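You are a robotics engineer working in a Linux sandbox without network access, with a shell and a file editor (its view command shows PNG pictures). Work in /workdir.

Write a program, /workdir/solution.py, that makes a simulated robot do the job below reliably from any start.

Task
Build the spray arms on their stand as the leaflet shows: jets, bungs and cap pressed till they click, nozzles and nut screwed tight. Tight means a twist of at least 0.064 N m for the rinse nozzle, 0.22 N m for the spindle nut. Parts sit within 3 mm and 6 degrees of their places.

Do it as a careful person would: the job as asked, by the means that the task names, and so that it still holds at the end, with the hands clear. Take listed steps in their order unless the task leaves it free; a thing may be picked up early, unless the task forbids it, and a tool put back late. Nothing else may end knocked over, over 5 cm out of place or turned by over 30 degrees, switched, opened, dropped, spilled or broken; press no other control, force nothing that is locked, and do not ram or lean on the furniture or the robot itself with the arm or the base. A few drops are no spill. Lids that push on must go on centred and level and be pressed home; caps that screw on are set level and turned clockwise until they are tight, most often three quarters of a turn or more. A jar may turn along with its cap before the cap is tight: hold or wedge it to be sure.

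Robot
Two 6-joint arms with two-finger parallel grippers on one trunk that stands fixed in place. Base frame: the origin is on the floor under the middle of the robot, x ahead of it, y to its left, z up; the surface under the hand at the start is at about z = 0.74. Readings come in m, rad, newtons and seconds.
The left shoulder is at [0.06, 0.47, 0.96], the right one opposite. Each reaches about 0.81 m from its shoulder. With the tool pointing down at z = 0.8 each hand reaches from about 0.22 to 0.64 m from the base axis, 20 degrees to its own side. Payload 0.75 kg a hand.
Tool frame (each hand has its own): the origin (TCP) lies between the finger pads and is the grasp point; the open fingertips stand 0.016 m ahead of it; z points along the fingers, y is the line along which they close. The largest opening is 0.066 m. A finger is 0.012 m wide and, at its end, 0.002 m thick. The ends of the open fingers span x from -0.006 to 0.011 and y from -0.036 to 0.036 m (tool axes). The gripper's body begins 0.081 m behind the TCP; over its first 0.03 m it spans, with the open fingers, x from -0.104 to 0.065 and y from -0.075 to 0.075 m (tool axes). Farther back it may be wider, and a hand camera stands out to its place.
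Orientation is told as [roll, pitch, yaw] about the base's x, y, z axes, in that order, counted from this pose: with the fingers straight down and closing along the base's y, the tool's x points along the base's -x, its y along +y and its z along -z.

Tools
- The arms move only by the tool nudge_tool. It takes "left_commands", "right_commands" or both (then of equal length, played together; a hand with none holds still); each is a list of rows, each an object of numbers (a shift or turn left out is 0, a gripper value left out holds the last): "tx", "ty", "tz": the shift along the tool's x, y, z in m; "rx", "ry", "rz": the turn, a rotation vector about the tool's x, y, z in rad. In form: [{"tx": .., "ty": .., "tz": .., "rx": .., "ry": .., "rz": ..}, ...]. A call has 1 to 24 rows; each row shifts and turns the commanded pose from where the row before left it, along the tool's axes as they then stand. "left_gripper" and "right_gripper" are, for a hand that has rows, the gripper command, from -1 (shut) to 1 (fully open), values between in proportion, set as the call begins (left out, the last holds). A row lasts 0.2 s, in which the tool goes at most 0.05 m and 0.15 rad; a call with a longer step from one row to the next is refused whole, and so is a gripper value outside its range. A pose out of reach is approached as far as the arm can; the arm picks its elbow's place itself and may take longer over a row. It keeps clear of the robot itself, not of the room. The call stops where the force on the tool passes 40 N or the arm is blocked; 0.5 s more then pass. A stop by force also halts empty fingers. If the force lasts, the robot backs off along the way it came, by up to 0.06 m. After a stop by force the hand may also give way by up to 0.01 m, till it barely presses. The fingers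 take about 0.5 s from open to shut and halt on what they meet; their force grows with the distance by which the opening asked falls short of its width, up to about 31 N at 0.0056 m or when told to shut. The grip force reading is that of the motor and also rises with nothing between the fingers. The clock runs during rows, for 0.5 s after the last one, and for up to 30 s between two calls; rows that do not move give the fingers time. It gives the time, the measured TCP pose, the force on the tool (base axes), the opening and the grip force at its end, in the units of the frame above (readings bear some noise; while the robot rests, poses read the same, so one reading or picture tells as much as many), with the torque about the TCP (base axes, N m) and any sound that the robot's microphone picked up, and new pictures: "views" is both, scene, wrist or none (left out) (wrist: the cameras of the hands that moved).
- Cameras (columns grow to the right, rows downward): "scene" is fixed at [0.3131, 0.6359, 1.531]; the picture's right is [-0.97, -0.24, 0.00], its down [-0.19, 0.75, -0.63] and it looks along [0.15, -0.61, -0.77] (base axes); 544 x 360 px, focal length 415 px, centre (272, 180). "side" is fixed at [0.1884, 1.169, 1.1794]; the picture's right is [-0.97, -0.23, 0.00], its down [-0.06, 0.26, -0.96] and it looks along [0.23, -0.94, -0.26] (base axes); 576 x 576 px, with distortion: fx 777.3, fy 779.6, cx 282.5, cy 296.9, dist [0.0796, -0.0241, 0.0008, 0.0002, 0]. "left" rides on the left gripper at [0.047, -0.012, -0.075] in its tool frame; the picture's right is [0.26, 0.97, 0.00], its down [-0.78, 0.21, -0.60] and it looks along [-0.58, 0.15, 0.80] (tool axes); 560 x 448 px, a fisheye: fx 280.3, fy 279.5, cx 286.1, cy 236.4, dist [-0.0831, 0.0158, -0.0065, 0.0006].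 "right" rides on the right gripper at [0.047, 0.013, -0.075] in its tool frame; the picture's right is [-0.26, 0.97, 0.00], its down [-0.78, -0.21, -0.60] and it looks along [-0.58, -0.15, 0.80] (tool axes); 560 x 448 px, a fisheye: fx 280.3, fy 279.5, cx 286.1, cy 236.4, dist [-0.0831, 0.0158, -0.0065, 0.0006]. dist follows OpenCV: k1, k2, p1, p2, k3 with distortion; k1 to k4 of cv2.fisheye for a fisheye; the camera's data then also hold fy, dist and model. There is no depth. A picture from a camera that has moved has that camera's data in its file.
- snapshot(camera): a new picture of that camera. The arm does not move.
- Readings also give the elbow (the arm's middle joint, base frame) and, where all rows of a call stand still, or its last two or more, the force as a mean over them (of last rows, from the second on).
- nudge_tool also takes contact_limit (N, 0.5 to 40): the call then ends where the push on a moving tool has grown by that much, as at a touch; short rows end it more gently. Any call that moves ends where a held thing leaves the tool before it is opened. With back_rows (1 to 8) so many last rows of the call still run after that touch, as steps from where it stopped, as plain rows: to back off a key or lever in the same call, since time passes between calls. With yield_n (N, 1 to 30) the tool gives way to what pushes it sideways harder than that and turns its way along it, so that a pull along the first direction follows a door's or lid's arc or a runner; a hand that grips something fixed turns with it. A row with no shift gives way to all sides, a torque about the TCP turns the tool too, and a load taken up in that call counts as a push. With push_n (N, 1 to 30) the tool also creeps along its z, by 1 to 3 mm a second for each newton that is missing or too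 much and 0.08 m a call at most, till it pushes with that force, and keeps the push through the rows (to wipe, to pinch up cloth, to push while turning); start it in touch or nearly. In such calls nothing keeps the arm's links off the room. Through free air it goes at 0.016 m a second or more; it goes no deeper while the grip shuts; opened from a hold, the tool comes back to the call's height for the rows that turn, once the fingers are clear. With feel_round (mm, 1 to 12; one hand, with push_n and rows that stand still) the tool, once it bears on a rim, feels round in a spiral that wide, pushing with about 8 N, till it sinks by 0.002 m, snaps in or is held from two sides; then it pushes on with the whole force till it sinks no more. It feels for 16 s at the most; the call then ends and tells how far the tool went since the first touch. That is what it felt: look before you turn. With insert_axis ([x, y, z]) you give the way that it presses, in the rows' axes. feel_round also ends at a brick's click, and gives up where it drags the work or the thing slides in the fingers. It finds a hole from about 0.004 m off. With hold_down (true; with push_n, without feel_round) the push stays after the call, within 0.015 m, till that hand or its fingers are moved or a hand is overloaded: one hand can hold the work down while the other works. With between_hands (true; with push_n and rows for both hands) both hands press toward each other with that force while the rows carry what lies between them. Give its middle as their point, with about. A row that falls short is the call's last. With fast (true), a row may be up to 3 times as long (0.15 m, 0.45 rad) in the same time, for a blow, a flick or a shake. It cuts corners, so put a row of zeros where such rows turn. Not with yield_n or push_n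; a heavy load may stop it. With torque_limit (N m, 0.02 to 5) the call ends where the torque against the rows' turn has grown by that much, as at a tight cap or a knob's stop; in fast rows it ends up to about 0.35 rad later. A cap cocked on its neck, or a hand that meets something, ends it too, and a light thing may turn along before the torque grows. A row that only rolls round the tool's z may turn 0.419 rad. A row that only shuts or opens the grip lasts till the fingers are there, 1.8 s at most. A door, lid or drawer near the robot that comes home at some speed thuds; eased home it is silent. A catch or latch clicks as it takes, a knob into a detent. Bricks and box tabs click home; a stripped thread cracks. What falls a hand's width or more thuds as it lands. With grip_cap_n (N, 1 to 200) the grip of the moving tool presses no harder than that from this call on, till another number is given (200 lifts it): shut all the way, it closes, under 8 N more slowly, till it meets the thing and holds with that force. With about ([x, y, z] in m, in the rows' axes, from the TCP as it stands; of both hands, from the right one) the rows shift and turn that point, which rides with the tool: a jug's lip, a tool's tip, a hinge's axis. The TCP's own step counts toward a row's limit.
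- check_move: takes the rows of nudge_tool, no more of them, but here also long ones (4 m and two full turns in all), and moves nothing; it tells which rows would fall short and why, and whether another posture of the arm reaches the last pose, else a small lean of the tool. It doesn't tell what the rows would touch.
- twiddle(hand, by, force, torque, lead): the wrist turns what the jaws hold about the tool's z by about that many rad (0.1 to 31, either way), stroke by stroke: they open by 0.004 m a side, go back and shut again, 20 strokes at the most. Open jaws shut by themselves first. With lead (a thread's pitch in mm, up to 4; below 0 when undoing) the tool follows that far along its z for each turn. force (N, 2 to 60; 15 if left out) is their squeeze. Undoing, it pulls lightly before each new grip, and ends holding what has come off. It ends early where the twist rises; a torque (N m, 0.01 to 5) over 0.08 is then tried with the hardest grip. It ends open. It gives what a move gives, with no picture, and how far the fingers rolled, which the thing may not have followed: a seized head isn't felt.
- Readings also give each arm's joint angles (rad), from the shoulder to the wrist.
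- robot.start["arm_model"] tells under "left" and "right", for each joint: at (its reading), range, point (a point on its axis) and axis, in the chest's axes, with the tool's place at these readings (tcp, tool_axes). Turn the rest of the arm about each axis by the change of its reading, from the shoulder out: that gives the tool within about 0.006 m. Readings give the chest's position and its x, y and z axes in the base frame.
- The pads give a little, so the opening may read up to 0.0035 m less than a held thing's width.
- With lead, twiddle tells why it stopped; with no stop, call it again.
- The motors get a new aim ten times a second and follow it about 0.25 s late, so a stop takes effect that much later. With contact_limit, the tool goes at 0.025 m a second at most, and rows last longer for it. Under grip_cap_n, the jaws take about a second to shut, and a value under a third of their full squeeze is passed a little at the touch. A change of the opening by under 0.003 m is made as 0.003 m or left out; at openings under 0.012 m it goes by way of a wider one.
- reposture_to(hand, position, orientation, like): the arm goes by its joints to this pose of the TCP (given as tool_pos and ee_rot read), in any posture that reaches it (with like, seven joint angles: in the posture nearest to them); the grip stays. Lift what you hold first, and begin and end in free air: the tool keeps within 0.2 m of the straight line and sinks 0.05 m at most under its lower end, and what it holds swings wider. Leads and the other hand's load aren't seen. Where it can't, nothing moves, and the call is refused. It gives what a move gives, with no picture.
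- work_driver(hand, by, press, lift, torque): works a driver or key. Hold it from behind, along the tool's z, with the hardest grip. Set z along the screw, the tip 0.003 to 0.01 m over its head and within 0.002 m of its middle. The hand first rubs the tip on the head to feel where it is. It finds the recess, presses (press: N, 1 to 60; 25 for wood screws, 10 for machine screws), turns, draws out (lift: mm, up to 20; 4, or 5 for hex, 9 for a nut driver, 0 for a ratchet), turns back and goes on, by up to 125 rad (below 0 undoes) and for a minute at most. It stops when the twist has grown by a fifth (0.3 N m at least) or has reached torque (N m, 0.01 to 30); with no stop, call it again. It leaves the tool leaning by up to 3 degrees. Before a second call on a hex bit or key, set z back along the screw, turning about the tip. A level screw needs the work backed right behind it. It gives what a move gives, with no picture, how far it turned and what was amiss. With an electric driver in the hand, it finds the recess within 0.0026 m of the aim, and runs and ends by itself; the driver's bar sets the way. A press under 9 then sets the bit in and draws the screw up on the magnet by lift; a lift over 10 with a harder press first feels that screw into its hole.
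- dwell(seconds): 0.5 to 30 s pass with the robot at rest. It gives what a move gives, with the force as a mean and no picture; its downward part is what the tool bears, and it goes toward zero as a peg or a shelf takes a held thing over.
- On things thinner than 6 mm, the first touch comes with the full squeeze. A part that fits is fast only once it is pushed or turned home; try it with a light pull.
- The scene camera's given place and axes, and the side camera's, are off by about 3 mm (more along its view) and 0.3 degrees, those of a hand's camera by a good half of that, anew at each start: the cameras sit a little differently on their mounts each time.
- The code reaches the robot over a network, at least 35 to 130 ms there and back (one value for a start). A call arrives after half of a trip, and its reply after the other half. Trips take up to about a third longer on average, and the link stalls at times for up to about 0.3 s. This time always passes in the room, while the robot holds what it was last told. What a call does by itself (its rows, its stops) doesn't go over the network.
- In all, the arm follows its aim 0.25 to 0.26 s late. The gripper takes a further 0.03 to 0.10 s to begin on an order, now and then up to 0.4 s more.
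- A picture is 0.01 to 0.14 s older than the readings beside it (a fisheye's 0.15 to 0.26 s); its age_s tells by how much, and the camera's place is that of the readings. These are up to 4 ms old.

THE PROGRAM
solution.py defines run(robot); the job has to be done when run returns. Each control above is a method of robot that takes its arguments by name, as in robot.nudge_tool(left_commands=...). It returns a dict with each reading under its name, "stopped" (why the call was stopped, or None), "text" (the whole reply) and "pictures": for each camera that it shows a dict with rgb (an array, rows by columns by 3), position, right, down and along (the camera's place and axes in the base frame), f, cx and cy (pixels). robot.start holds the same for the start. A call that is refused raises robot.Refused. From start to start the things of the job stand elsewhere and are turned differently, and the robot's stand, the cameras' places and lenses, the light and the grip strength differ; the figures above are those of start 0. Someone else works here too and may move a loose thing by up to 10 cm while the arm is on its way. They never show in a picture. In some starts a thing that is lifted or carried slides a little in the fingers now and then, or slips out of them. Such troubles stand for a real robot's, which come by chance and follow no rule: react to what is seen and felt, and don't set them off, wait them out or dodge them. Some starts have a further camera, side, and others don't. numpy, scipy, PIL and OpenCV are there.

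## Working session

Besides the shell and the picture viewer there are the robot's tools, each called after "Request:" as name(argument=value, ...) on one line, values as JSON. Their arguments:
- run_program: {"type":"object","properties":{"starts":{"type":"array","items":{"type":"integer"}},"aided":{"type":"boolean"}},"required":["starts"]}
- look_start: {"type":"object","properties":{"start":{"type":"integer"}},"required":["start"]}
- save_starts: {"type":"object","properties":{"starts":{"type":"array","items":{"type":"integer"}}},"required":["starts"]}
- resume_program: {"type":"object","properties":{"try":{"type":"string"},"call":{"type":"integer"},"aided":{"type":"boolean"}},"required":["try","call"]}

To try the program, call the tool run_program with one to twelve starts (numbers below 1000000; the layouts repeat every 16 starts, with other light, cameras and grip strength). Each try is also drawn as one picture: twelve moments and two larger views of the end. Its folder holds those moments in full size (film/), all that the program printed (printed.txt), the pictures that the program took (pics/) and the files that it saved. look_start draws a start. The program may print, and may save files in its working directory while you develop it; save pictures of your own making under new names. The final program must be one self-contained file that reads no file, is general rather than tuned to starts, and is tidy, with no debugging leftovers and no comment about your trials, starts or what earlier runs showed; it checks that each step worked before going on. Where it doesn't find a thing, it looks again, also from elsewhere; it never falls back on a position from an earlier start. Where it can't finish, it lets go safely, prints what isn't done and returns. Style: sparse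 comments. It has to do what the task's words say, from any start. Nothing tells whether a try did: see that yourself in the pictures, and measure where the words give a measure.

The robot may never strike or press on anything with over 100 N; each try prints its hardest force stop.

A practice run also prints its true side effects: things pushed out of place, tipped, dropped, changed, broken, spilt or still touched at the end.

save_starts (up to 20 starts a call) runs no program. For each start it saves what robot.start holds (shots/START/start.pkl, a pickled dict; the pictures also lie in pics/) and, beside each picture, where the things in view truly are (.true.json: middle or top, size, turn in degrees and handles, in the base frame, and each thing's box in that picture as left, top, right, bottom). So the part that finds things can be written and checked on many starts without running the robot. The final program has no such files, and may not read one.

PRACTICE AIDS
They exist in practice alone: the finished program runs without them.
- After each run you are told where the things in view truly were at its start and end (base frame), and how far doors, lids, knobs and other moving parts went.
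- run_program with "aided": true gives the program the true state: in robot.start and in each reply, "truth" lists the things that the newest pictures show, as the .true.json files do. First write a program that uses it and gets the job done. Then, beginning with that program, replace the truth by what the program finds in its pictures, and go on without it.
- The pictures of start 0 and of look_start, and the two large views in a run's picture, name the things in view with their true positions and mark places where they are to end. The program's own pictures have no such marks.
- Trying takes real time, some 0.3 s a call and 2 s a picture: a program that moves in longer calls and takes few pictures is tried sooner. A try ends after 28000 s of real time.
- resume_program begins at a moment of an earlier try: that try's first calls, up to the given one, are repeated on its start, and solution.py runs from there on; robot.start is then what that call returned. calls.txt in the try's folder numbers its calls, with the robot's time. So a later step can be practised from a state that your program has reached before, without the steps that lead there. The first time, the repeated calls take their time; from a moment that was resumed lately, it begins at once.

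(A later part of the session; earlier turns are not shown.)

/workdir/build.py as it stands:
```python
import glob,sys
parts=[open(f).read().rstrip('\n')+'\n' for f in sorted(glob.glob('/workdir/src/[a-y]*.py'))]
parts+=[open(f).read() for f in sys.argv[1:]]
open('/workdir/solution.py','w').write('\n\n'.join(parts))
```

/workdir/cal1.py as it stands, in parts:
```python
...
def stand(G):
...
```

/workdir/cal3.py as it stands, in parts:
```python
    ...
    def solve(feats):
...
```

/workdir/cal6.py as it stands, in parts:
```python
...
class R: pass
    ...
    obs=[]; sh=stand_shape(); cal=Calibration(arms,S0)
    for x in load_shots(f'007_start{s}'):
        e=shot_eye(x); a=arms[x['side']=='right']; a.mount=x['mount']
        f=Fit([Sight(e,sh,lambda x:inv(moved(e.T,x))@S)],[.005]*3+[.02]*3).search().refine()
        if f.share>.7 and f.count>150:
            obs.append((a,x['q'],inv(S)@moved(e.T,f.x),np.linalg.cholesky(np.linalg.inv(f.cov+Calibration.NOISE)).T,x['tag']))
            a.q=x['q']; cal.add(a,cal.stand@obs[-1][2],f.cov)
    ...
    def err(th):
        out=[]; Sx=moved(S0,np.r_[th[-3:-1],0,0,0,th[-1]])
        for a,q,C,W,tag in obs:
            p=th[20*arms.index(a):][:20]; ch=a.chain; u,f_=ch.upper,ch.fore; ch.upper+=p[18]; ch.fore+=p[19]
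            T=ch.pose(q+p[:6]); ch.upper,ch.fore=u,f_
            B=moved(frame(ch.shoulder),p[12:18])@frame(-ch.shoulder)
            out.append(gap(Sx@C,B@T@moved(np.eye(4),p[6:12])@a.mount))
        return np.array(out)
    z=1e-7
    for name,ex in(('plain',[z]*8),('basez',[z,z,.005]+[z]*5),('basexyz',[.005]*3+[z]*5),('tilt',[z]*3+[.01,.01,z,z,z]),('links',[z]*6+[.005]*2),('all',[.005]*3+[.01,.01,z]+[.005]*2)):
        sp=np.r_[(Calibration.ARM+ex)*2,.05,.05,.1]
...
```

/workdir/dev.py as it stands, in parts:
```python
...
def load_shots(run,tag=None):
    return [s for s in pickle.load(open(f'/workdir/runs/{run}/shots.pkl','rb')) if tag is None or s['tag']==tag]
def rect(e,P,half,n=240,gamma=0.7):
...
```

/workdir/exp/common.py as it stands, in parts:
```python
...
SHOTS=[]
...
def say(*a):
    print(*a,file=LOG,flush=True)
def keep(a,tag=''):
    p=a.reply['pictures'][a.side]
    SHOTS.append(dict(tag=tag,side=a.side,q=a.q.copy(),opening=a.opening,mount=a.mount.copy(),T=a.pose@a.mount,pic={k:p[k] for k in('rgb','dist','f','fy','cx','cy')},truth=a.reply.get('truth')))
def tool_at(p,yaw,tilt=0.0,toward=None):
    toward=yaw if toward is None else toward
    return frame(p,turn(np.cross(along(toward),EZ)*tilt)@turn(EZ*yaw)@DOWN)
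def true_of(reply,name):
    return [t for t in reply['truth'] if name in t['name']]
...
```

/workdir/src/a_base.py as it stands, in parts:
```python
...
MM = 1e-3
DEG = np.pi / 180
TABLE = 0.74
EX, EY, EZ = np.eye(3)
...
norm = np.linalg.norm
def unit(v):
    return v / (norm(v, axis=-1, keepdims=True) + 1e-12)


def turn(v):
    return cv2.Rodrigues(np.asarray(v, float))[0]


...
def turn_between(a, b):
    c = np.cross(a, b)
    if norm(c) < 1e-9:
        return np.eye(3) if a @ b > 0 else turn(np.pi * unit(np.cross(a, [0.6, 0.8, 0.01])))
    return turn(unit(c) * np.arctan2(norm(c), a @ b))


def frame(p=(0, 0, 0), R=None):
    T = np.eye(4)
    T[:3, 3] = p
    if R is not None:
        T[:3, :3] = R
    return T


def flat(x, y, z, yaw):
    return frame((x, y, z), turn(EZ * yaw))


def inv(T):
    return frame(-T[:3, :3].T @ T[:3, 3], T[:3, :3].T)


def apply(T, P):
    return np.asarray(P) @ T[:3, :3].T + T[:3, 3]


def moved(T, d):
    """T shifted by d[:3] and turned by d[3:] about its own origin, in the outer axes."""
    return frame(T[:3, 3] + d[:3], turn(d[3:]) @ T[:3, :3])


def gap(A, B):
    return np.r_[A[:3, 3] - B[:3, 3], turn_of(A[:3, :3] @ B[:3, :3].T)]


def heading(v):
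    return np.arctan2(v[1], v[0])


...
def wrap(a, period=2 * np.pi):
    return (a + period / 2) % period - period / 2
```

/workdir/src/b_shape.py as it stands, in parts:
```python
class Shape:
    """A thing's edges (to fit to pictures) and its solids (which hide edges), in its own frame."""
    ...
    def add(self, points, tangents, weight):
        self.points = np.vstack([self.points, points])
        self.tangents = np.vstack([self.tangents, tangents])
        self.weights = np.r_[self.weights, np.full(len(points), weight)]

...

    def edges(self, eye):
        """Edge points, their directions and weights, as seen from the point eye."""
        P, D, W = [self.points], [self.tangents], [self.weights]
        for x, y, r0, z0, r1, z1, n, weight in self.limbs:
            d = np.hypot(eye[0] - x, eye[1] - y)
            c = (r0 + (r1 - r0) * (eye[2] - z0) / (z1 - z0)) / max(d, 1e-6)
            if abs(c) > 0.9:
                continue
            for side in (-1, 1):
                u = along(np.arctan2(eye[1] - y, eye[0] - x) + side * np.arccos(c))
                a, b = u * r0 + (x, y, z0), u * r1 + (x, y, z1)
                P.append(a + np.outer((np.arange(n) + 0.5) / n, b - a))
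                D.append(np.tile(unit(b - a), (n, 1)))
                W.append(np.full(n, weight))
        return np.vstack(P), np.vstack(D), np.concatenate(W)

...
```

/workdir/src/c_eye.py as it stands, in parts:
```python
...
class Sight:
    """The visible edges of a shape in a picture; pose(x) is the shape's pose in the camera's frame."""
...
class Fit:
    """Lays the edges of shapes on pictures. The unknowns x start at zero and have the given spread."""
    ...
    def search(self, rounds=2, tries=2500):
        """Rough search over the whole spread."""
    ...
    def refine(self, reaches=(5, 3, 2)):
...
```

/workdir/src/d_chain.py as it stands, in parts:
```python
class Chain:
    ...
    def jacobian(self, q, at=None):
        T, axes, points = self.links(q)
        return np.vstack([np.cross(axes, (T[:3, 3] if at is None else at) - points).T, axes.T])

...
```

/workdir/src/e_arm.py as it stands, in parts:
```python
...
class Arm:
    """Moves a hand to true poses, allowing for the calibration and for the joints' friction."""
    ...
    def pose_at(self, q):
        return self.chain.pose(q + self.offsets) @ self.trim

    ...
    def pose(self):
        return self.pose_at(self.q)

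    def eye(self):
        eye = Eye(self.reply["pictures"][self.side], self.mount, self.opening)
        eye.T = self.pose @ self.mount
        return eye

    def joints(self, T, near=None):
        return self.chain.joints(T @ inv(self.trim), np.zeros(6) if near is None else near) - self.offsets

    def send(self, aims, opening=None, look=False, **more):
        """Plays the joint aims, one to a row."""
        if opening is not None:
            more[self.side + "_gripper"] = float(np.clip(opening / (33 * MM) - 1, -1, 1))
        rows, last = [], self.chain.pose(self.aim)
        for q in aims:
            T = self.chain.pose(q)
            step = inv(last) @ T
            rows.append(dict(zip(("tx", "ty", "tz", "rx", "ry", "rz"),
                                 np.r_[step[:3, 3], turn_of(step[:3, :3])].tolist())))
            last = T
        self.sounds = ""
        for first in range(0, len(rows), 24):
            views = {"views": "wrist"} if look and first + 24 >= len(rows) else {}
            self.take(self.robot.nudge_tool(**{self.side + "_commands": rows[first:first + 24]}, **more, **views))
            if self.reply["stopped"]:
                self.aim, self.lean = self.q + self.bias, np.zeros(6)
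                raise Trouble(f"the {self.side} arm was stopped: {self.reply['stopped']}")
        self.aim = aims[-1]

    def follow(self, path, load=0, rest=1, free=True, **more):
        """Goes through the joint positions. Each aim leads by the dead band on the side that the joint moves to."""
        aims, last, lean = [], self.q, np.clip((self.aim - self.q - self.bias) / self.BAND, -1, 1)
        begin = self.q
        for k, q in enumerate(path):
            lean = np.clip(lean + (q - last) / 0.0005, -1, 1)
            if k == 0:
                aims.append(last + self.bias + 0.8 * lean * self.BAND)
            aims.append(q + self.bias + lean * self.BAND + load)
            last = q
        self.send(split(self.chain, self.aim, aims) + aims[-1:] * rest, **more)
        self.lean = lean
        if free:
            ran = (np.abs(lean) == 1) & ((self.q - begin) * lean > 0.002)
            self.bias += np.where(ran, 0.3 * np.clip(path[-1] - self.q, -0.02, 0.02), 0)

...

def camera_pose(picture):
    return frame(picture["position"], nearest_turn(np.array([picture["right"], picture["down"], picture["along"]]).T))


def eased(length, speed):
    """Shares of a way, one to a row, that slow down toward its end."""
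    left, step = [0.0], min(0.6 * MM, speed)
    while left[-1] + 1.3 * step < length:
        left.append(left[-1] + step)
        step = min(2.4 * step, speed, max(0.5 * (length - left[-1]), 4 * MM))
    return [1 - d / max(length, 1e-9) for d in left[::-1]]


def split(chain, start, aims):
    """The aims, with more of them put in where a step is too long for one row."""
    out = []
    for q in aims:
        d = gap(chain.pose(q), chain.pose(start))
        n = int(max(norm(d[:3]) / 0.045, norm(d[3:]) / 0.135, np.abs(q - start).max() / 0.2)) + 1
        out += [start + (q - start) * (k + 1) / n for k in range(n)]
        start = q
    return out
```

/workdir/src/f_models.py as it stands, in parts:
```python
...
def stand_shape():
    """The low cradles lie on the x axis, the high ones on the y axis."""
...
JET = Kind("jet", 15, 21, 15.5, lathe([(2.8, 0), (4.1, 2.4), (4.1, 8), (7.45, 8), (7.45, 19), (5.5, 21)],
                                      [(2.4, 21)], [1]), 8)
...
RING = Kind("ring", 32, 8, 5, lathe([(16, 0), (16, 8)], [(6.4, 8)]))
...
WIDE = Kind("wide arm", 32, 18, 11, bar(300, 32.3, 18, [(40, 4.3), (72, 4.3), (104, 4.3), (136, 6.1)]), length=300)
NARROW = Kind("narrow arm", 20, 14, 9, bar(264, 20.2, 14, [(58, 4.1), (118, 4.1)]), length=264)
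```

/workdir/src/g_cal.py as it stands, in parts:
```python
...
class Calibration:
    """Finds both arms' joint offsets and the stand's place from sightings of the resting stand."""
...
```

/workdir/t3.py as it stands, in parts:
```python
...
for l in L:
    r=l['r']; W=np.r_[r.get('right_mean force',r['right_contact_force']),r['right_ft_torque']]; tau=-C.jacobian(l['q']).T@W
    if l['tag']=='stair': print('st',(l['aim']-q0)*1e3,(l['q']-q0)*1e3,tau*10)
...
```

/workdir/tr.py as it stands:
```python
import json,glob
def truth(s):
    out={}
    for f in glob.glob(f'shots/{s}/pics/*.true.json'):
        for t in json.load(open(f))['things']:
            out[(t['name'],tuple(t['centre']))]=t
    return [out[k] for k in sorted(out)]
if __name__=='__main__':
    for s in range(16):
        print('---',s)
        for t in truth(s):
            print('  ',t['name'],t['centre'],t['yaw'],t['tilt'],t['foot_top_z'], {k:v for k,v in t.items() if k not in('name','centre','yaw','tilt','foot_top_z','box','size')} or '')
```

```bash
cd /workdir && python3 - <<'E'
s=open('cal6.py').read()
s=s.replace("p=th[20*arms.index(a):][:20]; ch=a.chain; u,f_=ch.upper,ch.fore; ch.upper+=p[18]; ch.fore+=p[19]","p=th[31*arms.index(a):][:31]; ch=a.chain; J=ch.jacobian(q,ch.pose(q)[:3,3]-.1*ch.pose(q)[:3,2]); tau=J[2]*10; mid=np.array([-.5*np.sign(ch.shoulder[1]),.8,1.3,0,1,0])")
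s=s.replace("T=ch.pose(q+p[:6]); ch.upper,ch.fore=u,f_","T=ch.pose(q+p[:6]+p[13:19]*(q-mid)+p[19:25]*tau+p[25:31]*np.tanh(tau/.05))")
s=s.replace("B=moved(frame(ch.shoulder),p[12:18])@frame(-ch.shoulder)","B=frame(EZ*p[12])")
a=s.index("    for name,ex in")
s=s[:a]+'''    for name,ex in(('z',[.005]+[z]*18),('gain',[z]+[.02]*6+[z]*12),('sag',[z]*7+[.01]*6+[z]*6),('lash',[z]*13+[.005]*6),('gain+z',[.005]+[.02]*6+[z]*12),('all',[.005]+[.02]*6+[.01]*6+[.005]*6)):
        sp=np.r_[(Calibration.ARM+ex)*2,.05,.05,.1]
        r=least_squares(lambda u:np.r_[np.concatenate([o[3]@e for o,e in zip(obs,err(u*sp))]),u],np.zeros(65),max_nfev=4); th=r.x*sp; m=np.array(ex)>1e-6
        print('  %-8s cost %.1f'%(name,r.cost),(err(th).std(0)*1e3).round(2),(th[-3:]*1e3).round(1),*[(th[k+12:k+31][m]*1e3).round(0) for k in(0,31) if name!='all'])
'''
open('cal7.py','w').write(s)
E
python3 cal7.py
```

```text
0 27 stand [457.591 -42.004 -90.335] [0.46, -0.044, 0.801] -90.0
  z        cost 45.3 [0.51 0.77 0.91 3.46 2.19 1.58] [-2.6  2.1 -5.5] [-2.] [-4.]
  gain     cost 46.1 [0.44 0.82 0.9  3.18 1.86 1.71] [-1.4  2.6 -5.2] [-1. -7. -1. -1. -0. -1.] [-3. -2.  2. -1. -1. -1.]
  sag      cost 45.8 [0.45 0.84 0.91 3.2  1.74 1.71] [-2.2  2.3 -5.6] [ 0.  2. -3. -1.  6. -0.] [-0.  1.  0. -0.  0.  0.]
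  lash     cost 52.9 [0.47 0.86 0.88 3.43 1.96 1.73] [-2.4  2.  -5.7] [ 0. -0.  0. -0.  1. -0.] [ 0. -0.  0. -0. -0.  0.]
  gain+z   cost 40.5 [0.46 0.77 0.95 3.22 1.88 1.49] [-1.9  2.  -5.7] [-1. -1. -5. -0. -1. -0. -1.] [-4. -2.  2.  2. -1. -1. -1.]
  all      cost 36.9 [0.47 0.71 0.93 3.09 1.7  1.41] [-2.   2.3 -5.5]
9 28 stand [501.233 -17.686   8.169] [0.493, -0.007, 0.801] 9.0
  z        cost 88.0 [1.04 1.02 0.78 2.85 1.81 3.6 ] [  8.  -10.5 -14.5] [-4.] [-2.]
  gain     cost 90.4 [1.09 1.04 0.75 2.7  1.8  3.6 ] [  8.7 -11.  -14.8] [-4. -4. -1. -2. -2.  0.] [ 1.  2.  1. -2. -2. -0.]
  sag      cost 90.7 [1.06 1.06 0.78 2.69 1.68 3.65] [  8.4 -10.6 -14.4] [-0.  2. -3. -4.  6. -0.] [0. 0. 1. 1. 0. 0.]
  lash     cost 94.5 [1.07 1.15 0.78 2.75 1.72 3.66] [  8.2 -10.8 -14.5] [ 0. -0.  0. -1.  1. -0.] [-0.  0. -0.  0.  1.  0.]
  gain+z   cost 84.4 [1.03 0.95 0.78 2.78 1.81 3.56] [  8.  -10.6 -14.7] [-4. -3. -1. -1. -2. -3. -0.] [-2.  1.  5.  2. -1. -2. -1.]
  all      cost 73.1 [0.95 0.9  0.75 2.25 1.59 3.42] [  7.8  -8.5 -12. ]
13 29 stand [514.661 -59.539 -82.914] [0.514, -0.058, 0.801] -83.0
  z        cost 69.6 [0.72 1.01 1.02 2.66 2.86 1.87] [ 0.2 -1.6  1.5] [-3.] [-4.]
  gain     cost 76.6 [0.75 1.02 0.96 2.64 2.84 2.08] [ 0.3 -1.6  1.5] [ 1. -6. -4. -1. -2. -0.] [ 2. -2. -1.  0. -0.  1.]
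  sag      cost 74.3 [0.73 0.99 0.98 2.52 2.72 2.11] [ 0.5 -1.4  1.8] [ 0.  2. -4. -1.  9.  0.] [-0.  1. -2.  1.  4.  0.]
  lash     cost 77.0 [0.81 0.99 0.95 2.53 2.62 2.03] [ 0.5 -1.7  1.5] [-0.  0. -0. -0.  2. -0.] [-0.  0. -0.  0.  1. -0.]
  gain+z   cost 66.2 [0.64 1.   1.02 2.78 2.96 1.89] [-0.7 -2.   0.9] [-3.  2. -3. -3. -1. -3. -0.] [-5.  4.  3. -0.  1. -1.  1.]
  all      cost 56.2 [0.58 0.9  0.97 2.55 2.68 1.8 ] [-0.9 -1.2  1.9]
```

```bash
cd /workdir && python3 - <<'E'
s=open('cal7.py').read()
s=s.replace("    for x in load_shots(f'007_start{s}'):\n","    qp=np.zeros(6)\n    for x in load_shots(f'007_start{s}'):\n        dq=x['q']-qp; qp=x['q']\n")
s=s.replace(".T,x['tag']))",".T,dq))")
s=s.replace("p[25:31]*np.tanh(tau/.05)","p[25:31]*np.tanh(tag/.01)")
s=s.replace("('gain',[z]+[.02]*6+[z]*12),('sag',[z]*7+[.01]*6+[z]*6),","").replace(",('gain+z',[.005]+[.02]*6+[z]*12),('all',[.005]+[.02]*6+[.01]*6+[.005]*6)","")
s+='''    if s==9:
        for o,e in zip(obs,err(th)): print(o[0].side[0],o[1].round(2),np.sign(o[4]).astype(int),(e*1e3).round(1))
'''
open('cal8.py','w').write(s)
E
python3 cal8.py
```

```text
0 27 stand [457.591 -42.004 -90.335] [0.46, -0.044, 0.801] -90.0
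  z        cost 45.3 [0.51 0.77 0.91 3.46 2.19 1.58] [-2.6  2.1 -5.5] [-2.] [-4.]
  lash     cost 51.7 [0.44 0.86 0.89 3.35 2.1  1.7 ] [-2.3  2.1 -5.8] [ 0. -0.  0.  0.  1.  0.] [ 0.  0.  1. -0. -0. -0.]
9 28 stand [501.233 -17.686   8.169] [0.493, -0.007, 0.801] 9.0
  z        cost 88.0 [1.04 1.02 0.78 2.85 1.81 3.6 ] [  8.  -10.5 -14.5] [-4.] [-2.]
  lash     cost 93.4 [1.08 1.12 0.76 2.75 1.8  3.62] [  8.3 -10.7 -14.4] [ 0.  0.  0. -1.  0.  0.] [ 0.  1.  1.  0.  0. -0.]
l [-0.83  0.84  0.85  0.    1.36  0.  ] [-1  1  1  1  1  1] [-0.4  1.7 -0.5 -4.8 -4.   1.6]
l [-0.76  0.95  0.78  0.26  1.31 -0.85] [ 1  1 -1  1 -1 -1] [ 0.2  0.5 -0.  -2.1  3.1  1.1]
l [-0.93  0.94  0.8  -0.11  1.3   0.88] [-1 -1  1 -1 -1  1] [-0.4  2.3 -0.1 -8.6 -1.7  1.5]
l [-0.85  0.78  1.14  0.08  0.79  0.02] [ 1 -1  1  1 -1 -1] [-0.8  0.7 -0.4 -4.3 -3.2 -0.1]
l [-0.72  0.55  1.54  0.38  0.94  0.45] [ 1 -1  1  1 -1  1] [ 0.2  0.9 -0.4 -1.7 -0.9 -2.1]
l [-0.96  0.55  1.55 -0.23  0.94 -0.43] [-1 -1  1 -1 -1 -1] [ 0.1  1.8  0.5 -1.5  1.6 -2.9]
l [-0.84  0.36  1.87  0.08  0.97  1.31] [ 1 -1  1  1  1  1] [ 0.6  0.3  0.3  1.   1.1 -2.5]
r [0.8  0.79 0.94 0.   1.32 0.  ] [ 1  1 -1 -1  1 -1] [-0.2  0.4 -0.6  2.4 -0.9  0.9]
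r [ 0.87  0.86  0.93  0.26  1.2  -0.8 ] [ 1  1 -1  1 -1 -1] [-0.9 -0.1 -0.4  2.3 -0.4 -0.1]
r [ 0.72  0.86  0.93 -0.12  1.2   0.94] [-1  1  1 -1 -1  1] [ 0.4  0.1 -0.3  2.4 -2.5  1. ]
r [0.8  0.72 1.24 0.06 0.7  0.08] [ 1 -1  1  1 -1 -1] [-0.  -0.4 -0.5  1.8 -1.   1.5]
r [ 0.8   0.61  1.34  0.06  1.39 -1.13] [ 1 -1  1 -1  1 -1] [ -2.9   1.9   1.1  -3.3  -0.6 -10.5]
r [0.92 0.51 1.6  0.37 0.87 0.52] [ 1 -1  1  1 -1  1] [ 0.1 -0.1 -0.4  1.7 -0.1  2.5]
r [ 0.67  0.51  1.6  -0.23  0.87 -0.37] [-1 -1  1 -1 -1 -1] [-1.6 -0.6  0.8 -3.2 -2.1 -4.4]
l [-0.5   0.33  2.11  0.05  0.73  0.65] [-1  1  1 -1 -1 -1] [ 0.8 -0.2 -0.1  1.7  1.  -2. ]
l [-0.56  0.42  2.09 -0.27  0.58  1.45] [-1  1 -1 -1 -1  1] [ 1.8 -2.3 -0.8  1.2  1.8 -3.9]
l [-0.84  0.6   1.78  0.21  0.91  0.67] [-1  1 -1  1  1 -1] [-1.  -2.2 -1.8 -1.5 -1.   3.1]
l [-0.89  0.55  1.83  0.1   0.65 -0.43] [-1 -1  1 -1 -1 -1] [ 0.2 -0.1 -0.2  0.2  3.2  1.4]
l [-0.67  0.73  1.52  0.11  0.99  0.26] [-1  1 -1 -1  1  1] [ 0.8 -1.2 -0.4  1.5  0.1 -2. ]
l [-0.8   0.63  1.73  0.4   0.51 -0.35] [-1 -1  1  1 -1 -1] [ 0.5 -0.7 -1.1  0.7 -0.9 -1. ]
l [-0.47  0.76  1.54 -0.36  0.66  1.21] [-1 -1  1 -1 -1  1] [-0.1 -1.1 -0.1  2.3  0.8  1.9]
l [-0.53  1.14  0.72 -0.04  1.23  0.5 ] [ 1  1 -1 -1  1  1] [-0.6 -0.9  0.6  2.9 -0.4  3.7]
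r [ 0.61  0.41  2.09  0.13  0.57 -0.7 ] [ 1  1  1 -1 -1 -1] [ 2.4 -1.7  0.3 -1.8  0.5  8.4]
r [ 0.46  0.56  1.84  0.25  0.65 -0.44] [ 1  1 -1  1 -1 -1] [-1.   0.3  0.8 -3.5 -0.2 -5.2]
r [ 0.57  0.62  1.72  0.29  0.69 -0.81] [ 1  1 -1  1  1 -1] [ 0.4 -0.7  0.7 -2.1  0.1  1.7]
r [ 0.78  0.59  1.81 -0.31  0.36  0.43] [ 1 -1  1 -1 -1  1] [-1.  -0.3 -1.5 -2.4 -4.4 -5.1]
r [ 0.64  0.97  1.01  0.02  1.24 -0.74] [ 1  1 -1 -1  1 -1] [ 0.4 -0.2 -0.1 -0.1  1.3 -0.5]
r [ 0.22  0.88  1.16  0.18  1.06 -1.28] [-1 -1  1  1 -1 -1] [ 2.2  0.1  1.8 -3.1  0.4  5. ]
13 29 stand [514.661 -59.539 -82.914] [0.514, -0.058, 0.801] -83.0
  z        cost 69.6 [0.72 1.01 1.02 2.66 2.86 1.87] [ 0.2 -1.6  1.5] [-3.] [-4.]
  lash     cost 75.4 [0.81 1.   0.93 2.59 2.52 2.02] [ 0.6 -1.6  1.3] [-0. -0.  1. -0.  1. -0.] [ 0.  1.  1.  0.  0. -0.]
```

```bash
cd /workdir && python3 - <<'E'
s=open('src/b_shape.py').read()
s=s.replace('''    def edges(self, eye):''','''    def with_parts(self, parts):
        """A copy that also holds upright round shapes, given with their places."""
        s = Shape()
        s.boxes = self.boxes
        for shape, (x, y, z) in [(self, (0, 0, 0))] + list(parts):
            s.add(shape.points + (x, y, z), shape.tangents, shape.weights)
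            s.drums += [(a + x, b + y, r, z0 + z, z1 + z) for a, b, r, z0, z1 in shape.drums]
            s.limbs += [(a + x, b + y, r0, z0 + z, r1, z1 + z, n, w) for a, b, r0, z0, r1, z1, n, w in shape.limbs]
        return s

    def edges(self, eye):''')
s=s.replace("np.full(len(points), weight)]","np.broadcast_to(weight, len(points))]")
open('src/b_shape.py','w').write(s)
s=open('src/e_arm.py').read()
a=s.index("    def follow(self"); b=s.index("def camera_pose")
s=s[:a]+'''    def follow(self, path, load=0, rest=0, learn=True, **more):
        """Goes through the joint positions. Each aim leads by the dead band on the side that the joint moves to."""
        aims, last, begin = [], self.q, self.q
        lean = np.clip((self.aim - self.q - self.bias) / self.BAND, -1, 1)
        for q in path:
            lean = np.clip(lean + (q - last) / 0.0005, -1, 1)
            aims.append(q + self.bias + lean * self.BAND + load)
            last = q
        self.send(split(self.chain, self.aim, aims) + aims[-1:] * rest, **more)
        self.lean = lean
        if learn:
            ran = (np.abs(lean) == 1) & ((self.q - begin) * lean > 0.002)
            self.bias += np.where(ran, 0.25 * np.clip(path[-1] - self.q, -0.02, 0.02), 0)

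    def line(self, goal, speed=0.03, start=None):
        start = self.pose if start is None else start
        d, path, q = gap(goal, start), [], self.q
        for s in eased(max(norm(d[:3]), 0.25 * norm(d[3:])), speed):
            q = self.joints(moved(start, d * s), q)
            path.append(q)
        return path

    def arc(self, goal, speed=0.044, start=None):
        start = self.q if start is None else start
        d = self.joints(goal) - start
        size = max(norm(goal[:3, 3] - self.pose_at(start)[:3, 3]), 0.33 * np.abs(d[:5]).max(), 0.25 * abs(d[5]))
        return [start + d * s for s in eased(size, speed)]

    def creep(self, point, shift, rows=1, **more):
        """Shifts a point of the tool a little with the three big joints; the wrist, which sticks, stays at rest."""
        J = self.chain.jacobian(self.q + self.offsets, apply(self.pose, point))[:3, :3]
        dq = np.r_[np.linalg.solve(J, shift), 0, 0, 0]
        way = np.sign(dq) * (np.abs(dq) > 0.0005)
        lead = self.aim - self.q
        slack = self.bias + way * self.BAND - lead
        start = self.aim + np.where(way * slack > 0, slack, 0) * (way != self.lean)
        self.send([start + dq * np.abs(way) * (k + 1) / rows for k in range(rows)], **more)
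        self.lean = np.where(way != 0, way, self.lean)

    def settle(self, point, goal, tolerance=(0.6 * MM, 1.2 * MM), tries=6):
        """Brings a point of the tool to the goal, within a level and an upright tolerance."""
        for k in range(tries + 1):
            miss = goal - apply(self.pose, point)
            if k == tries or (norm(miss[:2]) < tolerance[0] and abs(miss[2]) < tolerance[1]):
                return miss
            self.creep(point, miss * (0.8, 0.8, 0.8 if abs(miss[2]) > 0.6 * tolerance[1] else 0))

    def grip(self, opening, rest=0, **more):
        self.send([self.aim] * (1 + rest), opening, **more)


'''+s[b:]
a=s.index("def eased"); b=s.index("def split")
s=s[:a]+'''def eased(length, speed):
    """Shares of a way, one to a row, that slow down toward its end."""
    left, step = [0.0], max(0.2 * speed, min(speed, 1.5 * MM))
    while left[-1] + 1.3 * step < length:
        left.append(left[-1] + step)
        step = min(2.5 * step, speed)
    return [1 - d / max(length, 1e-9) for d in left[::-1]]


'''+s[b:]
s=s.replace('''            if self.reply["stopped"]:''','''            self.sounds += str(self.reply.get("sound") or "")
            if self.reply["stopped"]:''')
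open('src/e_arm.py','w').write(s)
E
cat > exp/tools.py <<'E'
PAD=np.array([3,0,10])*MM
def brief(r):
    return ' | '.join(l for l in r['text'].split('\n') if not l.startswith(('left_','right_','chest','left joints','right joints','truth')))[:700]
def state(a,tag):
    r=a.reply; h=a.side
    say(tag,'p',a.pose[:3,3]*1e3,'w %.1f g %.1f'%(a.opening*1e3,r[h+'_grip_force']),'F',r.get(h+'_mean force',r[h+'_contact_force']),'T',r[h+'_ft_torque'],brief(r))
class Lab:
    def __init__(s,robot,n):
        s.robot=robot; s.arms=[Arm(robot,h) for h in('left','right')]; s.L,s.R=s.arms
        for a,c in zip(s.arms,pickle.load(open(f'/workdir/calib{n}.pkl','rb'))): a.offsets,a.trim,a.mount=c
        s.off=np.array({0:(-.002,.002,0),9:(.008,-.010,0),13:(.001,-.0015,0)}[n])
        s.base=stand_shape(); s.on={'stand':[],'wide':None,'narrow':None}; s.held=None
        t=true_of(robot.start,'stand')
        if t: s.stand=flat(*(t[0]['centre']+s.off)[:2],TABLE,t[0]['yaw']*DEG)
    def up(s,a,z,**k):
        T=a.pose; T[2,3]=max(T[2,3],z)
        while a.chain.slack(a.joints(T))<0 : T[:3,3]-=.005*unit((T[:3,3]-a.chain.shoulder)*(1,1,0))
        return T
    def go(s,a,T,z=.89,**k):
        U=s.up(a,z); V=T.copy(); V[2,3]=max(z,T[2,3]); path=[]
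        if U[2,3]>a.pose[2,3]+.002: path+=a.line(U,.04)
        path+=a.arc(V,start=path[-1] if path else None)
        if V[2,3]>T[2,3]+.002: path+=a.line(T,.025,start=V)
        a.follow(path,**k)
    def park(s,a): s.go(a,tool_at((.3,.33 if a.side=='left' else -.33,.93),0))
    def see(s,a,spread=(.004,.015),tag='see'):
        e=a.eye(); keep(a,tag); items=[(s.base.with_parts(s.on['stand']),lambda x:np.eye(4))]
        if s.on['wide'] is not None: items.append((WIDE.shape.with_parts(s.on['wide']),lambda x:flat(x[6],x[7],.030,x[8])))
        if s.on['narrow'] is not None: items.append((NARROW.shape.with_parts(s.on['narrow']),lambda x:flat(x[9],x[10],.068,x[11]+np.pi/2)))
        S=s.stand; W=lambda x:inv(moved(e.T,x[:6]))@S
        held=[(s.held[0].shape,inv(a.mount)@s.held[1])] if s.held else []
        sights=[Sight(e,sh,lambda x,l=l:W(x)@l(x),lambda x,sh=sh:[(o,W(x)@m(x)) for o,m in items if o is not sh]+held) for sh,l in items]
        f=Fit(sights,[spread[0]]*3+[spread[1]]*3+[.0005,.0005,.015]*2).search().refine()
        s.frames=[e.T@W(f.x)@l(f.x) for _,l in items]; F=s.frames[0]
        say('  see',round(f.share,2),f.count,f.x*1e3); s.stand=flat(*F[:2,3],TABLE,heading(F[:3,0]))
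        return s.frames
    def find(s,a,kind,T,spread=(.004,.004,.0012,.01,.01,.01)):
        e=a.eye(); keep(a,kind.name); C=frame(EZ*kind.height/2)
        f=Fit([Sight(e,kind.shape,lambda x:inv(e.T)@moved(T@C,x)@inv(C))],spread).search().refine()
        say('  find',kind.name,round(f.share,2),f.count,f.x*1e3); return moved(T@C,f.x)@inv(C)
    def inhand(s,a,pitch=.06):
        kind,H=s.held; e=a.eye(); keep(a,'held '+kind.name); C=frame(EZ*kind.hold)
        f=Fit([Sight(e,kind.shape,lambda x:inv(a.mount)@moved(H@C,x)@inv(C))],[.002,.0007,.002,.015,pitch,.015]).search().refine()
        s.held=(kind,moved(H@C,f.x)@inv(C)); say('  held',kind.name,round(f.share,2),f.count,f.x*1e3,'sd',np.sqrt(np.diag(f.cov))*1e3)
    def pick(s,a,kind,T,R,spread=(.004,.004,.0012,.01,.01,.01),force=31,hold=None,extra=.014):
        hold=hold or kind.hold
        G=lambda T:frame(apply(T,EZ*hold)-R@PAD,R)
        s.go(a,moved(G(T),np.r_[0,0,.03,0,0,0]),opening=min(kind.width+extra,.066),look=True,rest=2)
        T=s.find(a,kind,T,spread)
        if kind.length: R=turn(EZ*wrap(heading(T[:3,0])-heading(R[:,0]),np.pi))@R
        a.follow(a.line(G(T),.008)); say('  first',(apply(T,EZ*hold)-apply(a.pose,PAD))*1e3); m=a.settle(PAD,apply(T,EZ*hold),(.001,.001)); say('  settled',m*1e3)
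        s.held=(kind,inv(a.pose)@T); a.grip(max(0,kind.width-force/31*.0056) if force<31 else 0); state(a,'gripped')
        s.held[1][1,3]-=apply(s.held[1],EZ*hold)[1]
        a.follow(a.line(moved(a.pose,np.r_[0,0,.03,0,0,0]),.008),look=True,rest=2); state(a,'lifted'); s.inhand(a)
    def hover(s,a,where,R,gap_=.012):
        kind,H=s.held; R=turn_between(R@H[:3,2],EZ)@R
        s.go(a,frame(where()+EZ*gap_-R@H[:3,3],R),z=.90,look=True,rest=2); s.inhand(a,.03); s.see(a)
    def lower(s,a,goal,tol=.0005,speed=.004):
        kind,H=s.held; R=a.pose[:3,:3]; R=turn_between(R@H[:3,2],EZ)@R
        a.follow(a.line(frame(goal-R@H[:3,3],R),speed)); say('  first',(goal-apply(a.pose,H[:3,3]))*1e3)
        if tol: say('  settled',a.settle(H[:3,3],goal,(tol,.001))*1e3,a.reply['time'])
    def tip(s,a): return apply(a.pose,s.held[1][:3,3])
    def release(s,a,more=.008,z=.03,look=True):
        a.grip(min(s.held[0].width+more,.066)); state(a,'released'); s.held=None
        a.follow(a.line(s.up(a,a.pose[2,3]+z),.01),look=look,rest=2); state(a,'off')
        if look: keep(a,'after')
    def press(s,a,forces,point=PAD):
        base=a.aim.copy(); J=a.chain.jacobian(a.q+a.offsets,apply(a.pose,point))
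        for F in forces:
            aim=base+J[2]*-F/a.STIFFNESS; a.send(split(a.chain,a.aim,[(a.aim+aim)/2,aim,aim,aim])); state(a,'press %g'%F)
    def drag(s,a,shift):
        a.follow(a.line(moved(a.pose,np.r_[shift,0,0,0]),.01),learn=False); state(a,'dragged')
def radial(a,p): return heading(np.array(p)-a.chain.shoulder)
def reach(a,p,least=0,point=PAD,yaw=0):
    for tilt in np.arange(least,1,.02):
        T=tool_at(p,radial(a,p)+yaw,tilt); T[:3,3]-=T[:3,:3]@point
        if a.chain.slack(a.joints(T))>.05: return T[:3,:3]
E
cat > exp/e3.py <<'E'
def run(robot):
    s=Lab(robot,0); L,R=s.arms; P=lambda *p:frame(np.array(p)+s.off)
    try:
        s.park(L)
        top=apply(s.stand,(0,0,.122)); Rm=reach(R,top-EZ*.05)
        s.go(R,frame(top+EZ*.025-Rm@PAD,Rm),opening=.035,look=True,rest=2); F=s.see(R)[0]
        R.follow(R.line(frame(apply(F,(0,0,.07))-Rm@PAD,Rm),.015)); R.grip(0); state(R,'spindle')
        goal=apply(R.pose,PAD)+(-.085,.02,0)
        for k in range(4):
            miss=goal-apply(R.pose,PAD); say('miss',miss*1e3)
            if norm(miss[:2])<.006: break
            J=R.chain.jacobian(R.q); d=np.linalg.solve(J,np.r_[miss[:2],0,0,0,0]); n=int(norm(miss)/.01)+1
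            R.send([R.aim+d*(i+1)/n for i in range(n)]+[R.aim+d]*2); state(R,'drag')
        R.follow([R.q]*2,learn=False); state(R,'relaxed'); p=apply(R.pose,PAD); s.stand[:2,3]=p[:2]
        R.grip(.035); R.follow(R.line(moved(R.pose,np.r_[0,0,.075,0,0,0])),look=True,rest=2); s.see(R,(.006,.06)); say('stand',s.stand[:2,3],heading(s.stand[:3,0])/DEG)
        # ring
        s.pick(R,RING,P(.44,-.268,.751),tool_at((0,0,0),.6)[:3,:3])
        s.hover(R,lambda:apply(s.stand,(0,0,.122)),tool_at((0,0,0),.8)[:3,:3]); F=s.frames[0]
        s.lower(R,apply(F,(0,0,.124))); s.lower(R,apply(F,(0,0,.10)),0); state(R,'ring in'); s.lower(R,apply(F,(0,0,.055)),0,.006); state(R,'ring down')
        s.release(R,z=.08); s.on['stand'].append((RING.shape,(0,0,.022))); s.see(R); s.park(R)
        # wide arm
        s.pick(L,WIDE,P(.446,.291,.744),tool_at((0,0,0),0)[:3,:3],(.004,.004,.0012,.005,.005,.02))
        s.hover(L,lambda:apply(s.stand,(0,0,.122)),tool_at((0,0,0),heading(s.stand[:3,0]))[:3,:3]); F=s.frames[0]
        for k in range(2):
            H=s.held[1]; G=F@frame((0,0,.124))@inv(H); L.follow(L.line(G,.004)); say('  wide gap',gap(L.pose@H,G@H)*1e3)
        say('  settled',L.settle(H[:3,3],apply(F,(0,0,.124)))*1e3)
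        for z in(.10,.06,.042,.029):
            L.follow(L.line(F@frame((0,0,z))@inv(H),.005),learn=False); state(L,'wide %g'%z); say('  gap',gap(L.pose@H,F@frame((0,0,z)))*1e3)
        s.release(L,z=.1); s.on['wide']=[]; s.see(L)
        # jets
        for src,x in(((.371,.179,.746),-.072),((.421,.179,.746),.104)):
            hole=lambda:apply(s.stand,(x,0,.048)); Rm=reach(L,hole()+EZ*.01); tilt=np.arccos(-Rm[2,2]); say('tilt',tilt/DEG)
            s.pick(L,JET,P(*src),tool_at((0,0,0),radial(L,src),tilt)[:3,:3])
            s.hover(L,hole,Rm); h=apply(s.frames[1],(x,0,.018))
            s.lower(L,h+EZ*.002)
            for k in range(2): L.creep(s.held[1][:3,3],-EZ*.004,3); say('  tip',(s.tip(L)-h)*1e3); state(L,'in')
            s.press(L,(3,6,10,14,18,22,0),s.held[1][:3,3]); say('  tip',(s.tip(L)-h)*1e3)
            s.release(L); s.see(L); s.find(L,JET,s.frames[1]@frame((x,0,.012)),(.0005,.0005,.003,.03,.03,.01)); s.on['wide'].append((JET.shape,(x,0,.010)))
        s.park(L)
    finally:
        pickle.dump(SHOTS,open('shots.pkl','wb'))
E
python3 build.py exp/common.py exp/tools.py exp/e3.py
```

```text
(no output)
```

Request:
run_program(starts=[0], aided=true)

```text
start 0: the program crashed; ended at 81 s after 42 calls; force stops 1, the hardest at 49 N; side effects: sa wash is still touched; picture: runs/008_start0/film.png
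truly, at the start (base frame, m): spindle stand middle [0.46, -0.044, 0.801], turned -90.0 degrees; wide wash arm middle [0.446, 0.291, 0.753], turned 0.0 degrees; narrow rinse arm middle [0.44, -0.387, 0.751], turned 0.0 degrees; bearing ring middle [0.44, -0.268, 0.755], turned 90.0 degrees; bearing ring middle [0.44, -0.322, 0.755], turned 90.0 degrees; spacer sleeve middle [0.366, -0.335, 0.754], turned 13.0 degrees; wash jet middle [0.333, 0.218, 0.751], turned -66.0 degrees; wash jet middle [0.371, 0.179, 0.756], turned 90.0 degrees; wash jet middle [0.4, 0.249, 0.751], turned -153.0 degrees; wash jet middle [0.421, 0.179, 0.756], turned 90.0 degrees; wash jet middle [0.45, 0.223, 0.751], turned -123.0 degrees; wash jet middle [0.471, 0.179, 0.756], turned 90.0 degrees; end bung middle [0.508, 0.24, 0.754], turned -103.0 degrees; end bung middle [0.524, 0.112, 0.75], turned 56.0 degrees; rinse nozzle middle [0.284, -0.188, 0.75], turned 81.0 degrees; rinse nozzle middle [0.385, -0.449, 0.749], turned -178.0 degrees
truly, at the end (base frame, m): spindle stand middle [0.389, -0.009, 0.801], turned -101.0 degrees; wide wash arm middle [0.391, -0.011, 0.841], turned -100.0 degrees; narrow rinse arm middle [0.44, -0.387, 0.751], turned 0.0 degrees; bearing ring middle [0.389, -0.009, 0.768], turned 101.0 degrees; bearing ring middle [0.44, -0.322, 0.755], turned 90.0 degrees; spacer sleeve middle [0.366, -0.335, 0.754], turned 13.0 degrees; wash jet middle [0.336, 0.216, 0.752], turned -32.0 degrees; wash jet middle [0.371, 0.179, 0.756], turned 90.0 degrees; wash jet middle [0.4, 0.245, 0.752], turned -84.0 degrees; wash jet middle [0.421, 0.179, 0.756], turned 90.0 degrees; wash jet middle [0.451, 0.22, 0.752], turned -72.0 degrees; wash jet middle [0.471, 0.179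, 0.756], turned 90.0 degrees; end bung middle [0.508, 0.24, 0.754], turned -103.0 degrees; end bung middle [0.524, 0.112, 0.75], turned 56.0 degrees; rinse nozzle middle [0.284, -0.188, 0.75], turned 81.0 degrees; rinse nozzle middle [0.385, -0.449, 0.749], turned -178.0 degrees
Traceback (most recent call last):
  File "solution.py", line 861, in run
    L.follow(L.line(F@frame((0,0,z))@inv(H),.005),learn=False); state(L,'wide %g'%z); say('  gap',gap(L.pose@H,F@frame((0,0,z)))*1e3)
    ~~~~~~~~^^^^^^^^^^^^^^^^^^^^^^^^^^^^^^^^^^^^^^^^^^^^^^^^^^
  File "solution.py", line 494, in follow
    self.send(split(self.chain, self.aim, aims) + aims[-1:] * rest, **more)
    ~~~~~~~~~^^^^^^^^^^^^^^^^^^^^^^^^^^^^^^^^^^^^^^^^^^^^^^^^^^^^^^^^^^^^^^
  File "solution.py", line 483, in send
    raise Trouble(f"the {self.side} arm was stopped: {self.reply['stopped']}")
<run_path>.Trouble: the left arm was stopped: stopped in row 8 (left hand): the force on the tool passed its limit at 49 N (the readings are from after the stop); the commanded pose is now the measured one
```

```bash
cd /workdir; cat runs/008_start0/log.txt | tr -s ' ' | cut -c1-260
```

```text
 see 0.87 440 [ 0.61 -0.95 1.35 -0.45 1.39 3.14 0. 0. 0. 0. 0. 0. ]
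spindle p [459.68 -39.72 817.48] w 11.8 g 30.9 F [-3.68, -4.37, 1.18] T [0.07, 0.09, -0.01] time: 8.7
miss [-85. 20. 0.]
drag p [395.32 -78.76 811.78] w 0.8 g 31.2 F [12.19, -2.95, 3.91] T [0.16, 0.34, -0.11] time: 11.5
miss [-20.7 59.02 5.72]
drag p [377.95 -36.77 811.08] w 0.4 g 30.9 F [3.25, -17.21, 1.5] T [0.44, 0.1, -0.23] time: 13.9
miss [-3.23 17.14 6.37]
drag p [372.04 -20.65 810.93] w 0.4 g 31.0 F [2.14, -19.15, 1.58] T [0.57, 0.09, -0.25] time: 15.3
miss [2.68 1.04 6.52]
relaxed p [372.1 -21.47 811.08] w 0.4 g 30.4 F [-5.0, -8.5, 0.9] T [0.17, -0.17, -0.01] time: 16.6
 see 0.52 240 [-11.39 -17.91 3.61 -31.26 3.1 167.39 0. 0. 0. 0. 0. 0. ]
stand [ 0.39 -0.01] -99.77108946408893
 find ring 0.93 67 [-0.67 -1.02 -1.57 0.6 -1.2 0. ]
 first [ 2.27 -0.83 -0.36]
 settled [ 0.96 0.16 -0.52]
gripped p [ 439.55 -266.47 765.02] w 30.8 g 30.7 F [-2.25, -1.04, 0.71] T [0.03, 0.03, 0.0] time: 28.6
lifted p [ 438.72 -266.01 793.93] w 30.8 g 31.1 F [1.22, 0.78, -2.57] T [0.06, -0.06, 0.03] time: 30.6
 held ring 0.66 37 [ -0.13 -0.17 0.38 -2.97 -41.12 -0.05] sd [ 0.21 0.13 0.5 13.98 17.95 15. ]
 held ring 0.84 48 [-0.34 -0.36 1.3 0.14 11.43 0.01] sd [ 0.21 0.13 0.47 12.81 14.6 15. ]
 see 0.88 389 [ 1.59 -0.99 2.12 -1.68 1.71 13.43 0. 0. 0. 0. 0. 0. ]
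 first [0.28 0.66 4.48]
 settled [0.04 0.18 0.59] 37.5
 first [-0.14 -0.62 -2.69]
ring in p [387.01 -5.12 857.83] w 30.8 g 31.0 F [-0.6, 0.9, 0.7] T [-0.08, -0.01, -0.01] time: 39.5
 first [-0.78 -0.04 -2.92]
ring down p [387.74 -5.61 813.05] w 30.8 g 31.3 F [0.6, -0.6, 1.7] T [-0.11, 0.05, 0.0] time: 42.0
released p [387.5 -6.11 811.24] w 39.9 g 0.0 F [-0.9, -1.21, 1.06] T [-0.07, 0.06, 0.0] time: 43.0
off p [387.36 -5.4 888.9 ] w 39.9 g 0.0 F [0.03, 0.1, -1.42] T [0.08, -0.09, 0.0] time: 45.8
 see 0.85 436 [ 0.36 0.51 1.94 -1.73 0.95 -0.02 0. 0. 0. 0. 0. 0. ]
 find wide arm 0.97 190 [-2.27 1.42 -2.05 -0.73 0.19 6.8 ]
 first [1.69 3.32 0.63]
 settled [-0.04 0.6 0.89]
gripped p [444.8 294.8 762.04] w 31.9 g 30.8 F [2.29, -0.88, -0.18] T [-0.02, -0.19, -0.05] time: 57.7
lifted p [441.46 295.03 786.5 ] w 31.9 g 31.3 F [0.65, -0.28, -5.29] T [-0.01, -0.08, 0.0] time: 59.7
 held wide arm 0.97 170 [-0.07 0.02 0.24 5.46 -8.75 -1.9 ] sd [ 0.14 0.07 0.17 10.64 1.51 0.65]
 held wide arm 0.92 162 [-0.05 0.02 0.03 2.53 0.24 0.03] sd [ 0.12 0.07 0.15 10.91 1.56 0.73]
 see 0.88 242 [-0.52 0.67 0.73 -1.97 4.46 0.53 0. 0. 0. 0. 0. 0. ]
 wide gap [ 0.08 -0.13 -8.42 15.19 9.57 5.08]
 wide gap [ -0.26 1.48 -12.36 17.41 7.1 8.57]
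 settled [-1.34 0.22 2.36]
wide 0.1 p [386.24 -11.9 858.29] w 31.9 g 30.8 F [3.1, -4.6, -2.2] T [0.1, 0.03, 0.03] time: 76.4
 gap [-0.15 -0.98 -1.25 3.11 1.46 2.82]
wide 0.06 p [387.33 -13.52 848.01] w 31.9 g 30.7 F [-7.2, 10.3, 29.1] T [0.42, 0.37, 0.02] time: 78.8
 gap [ 1.07 -3.15 28.42 -20.58 -14.44 8.29]
```

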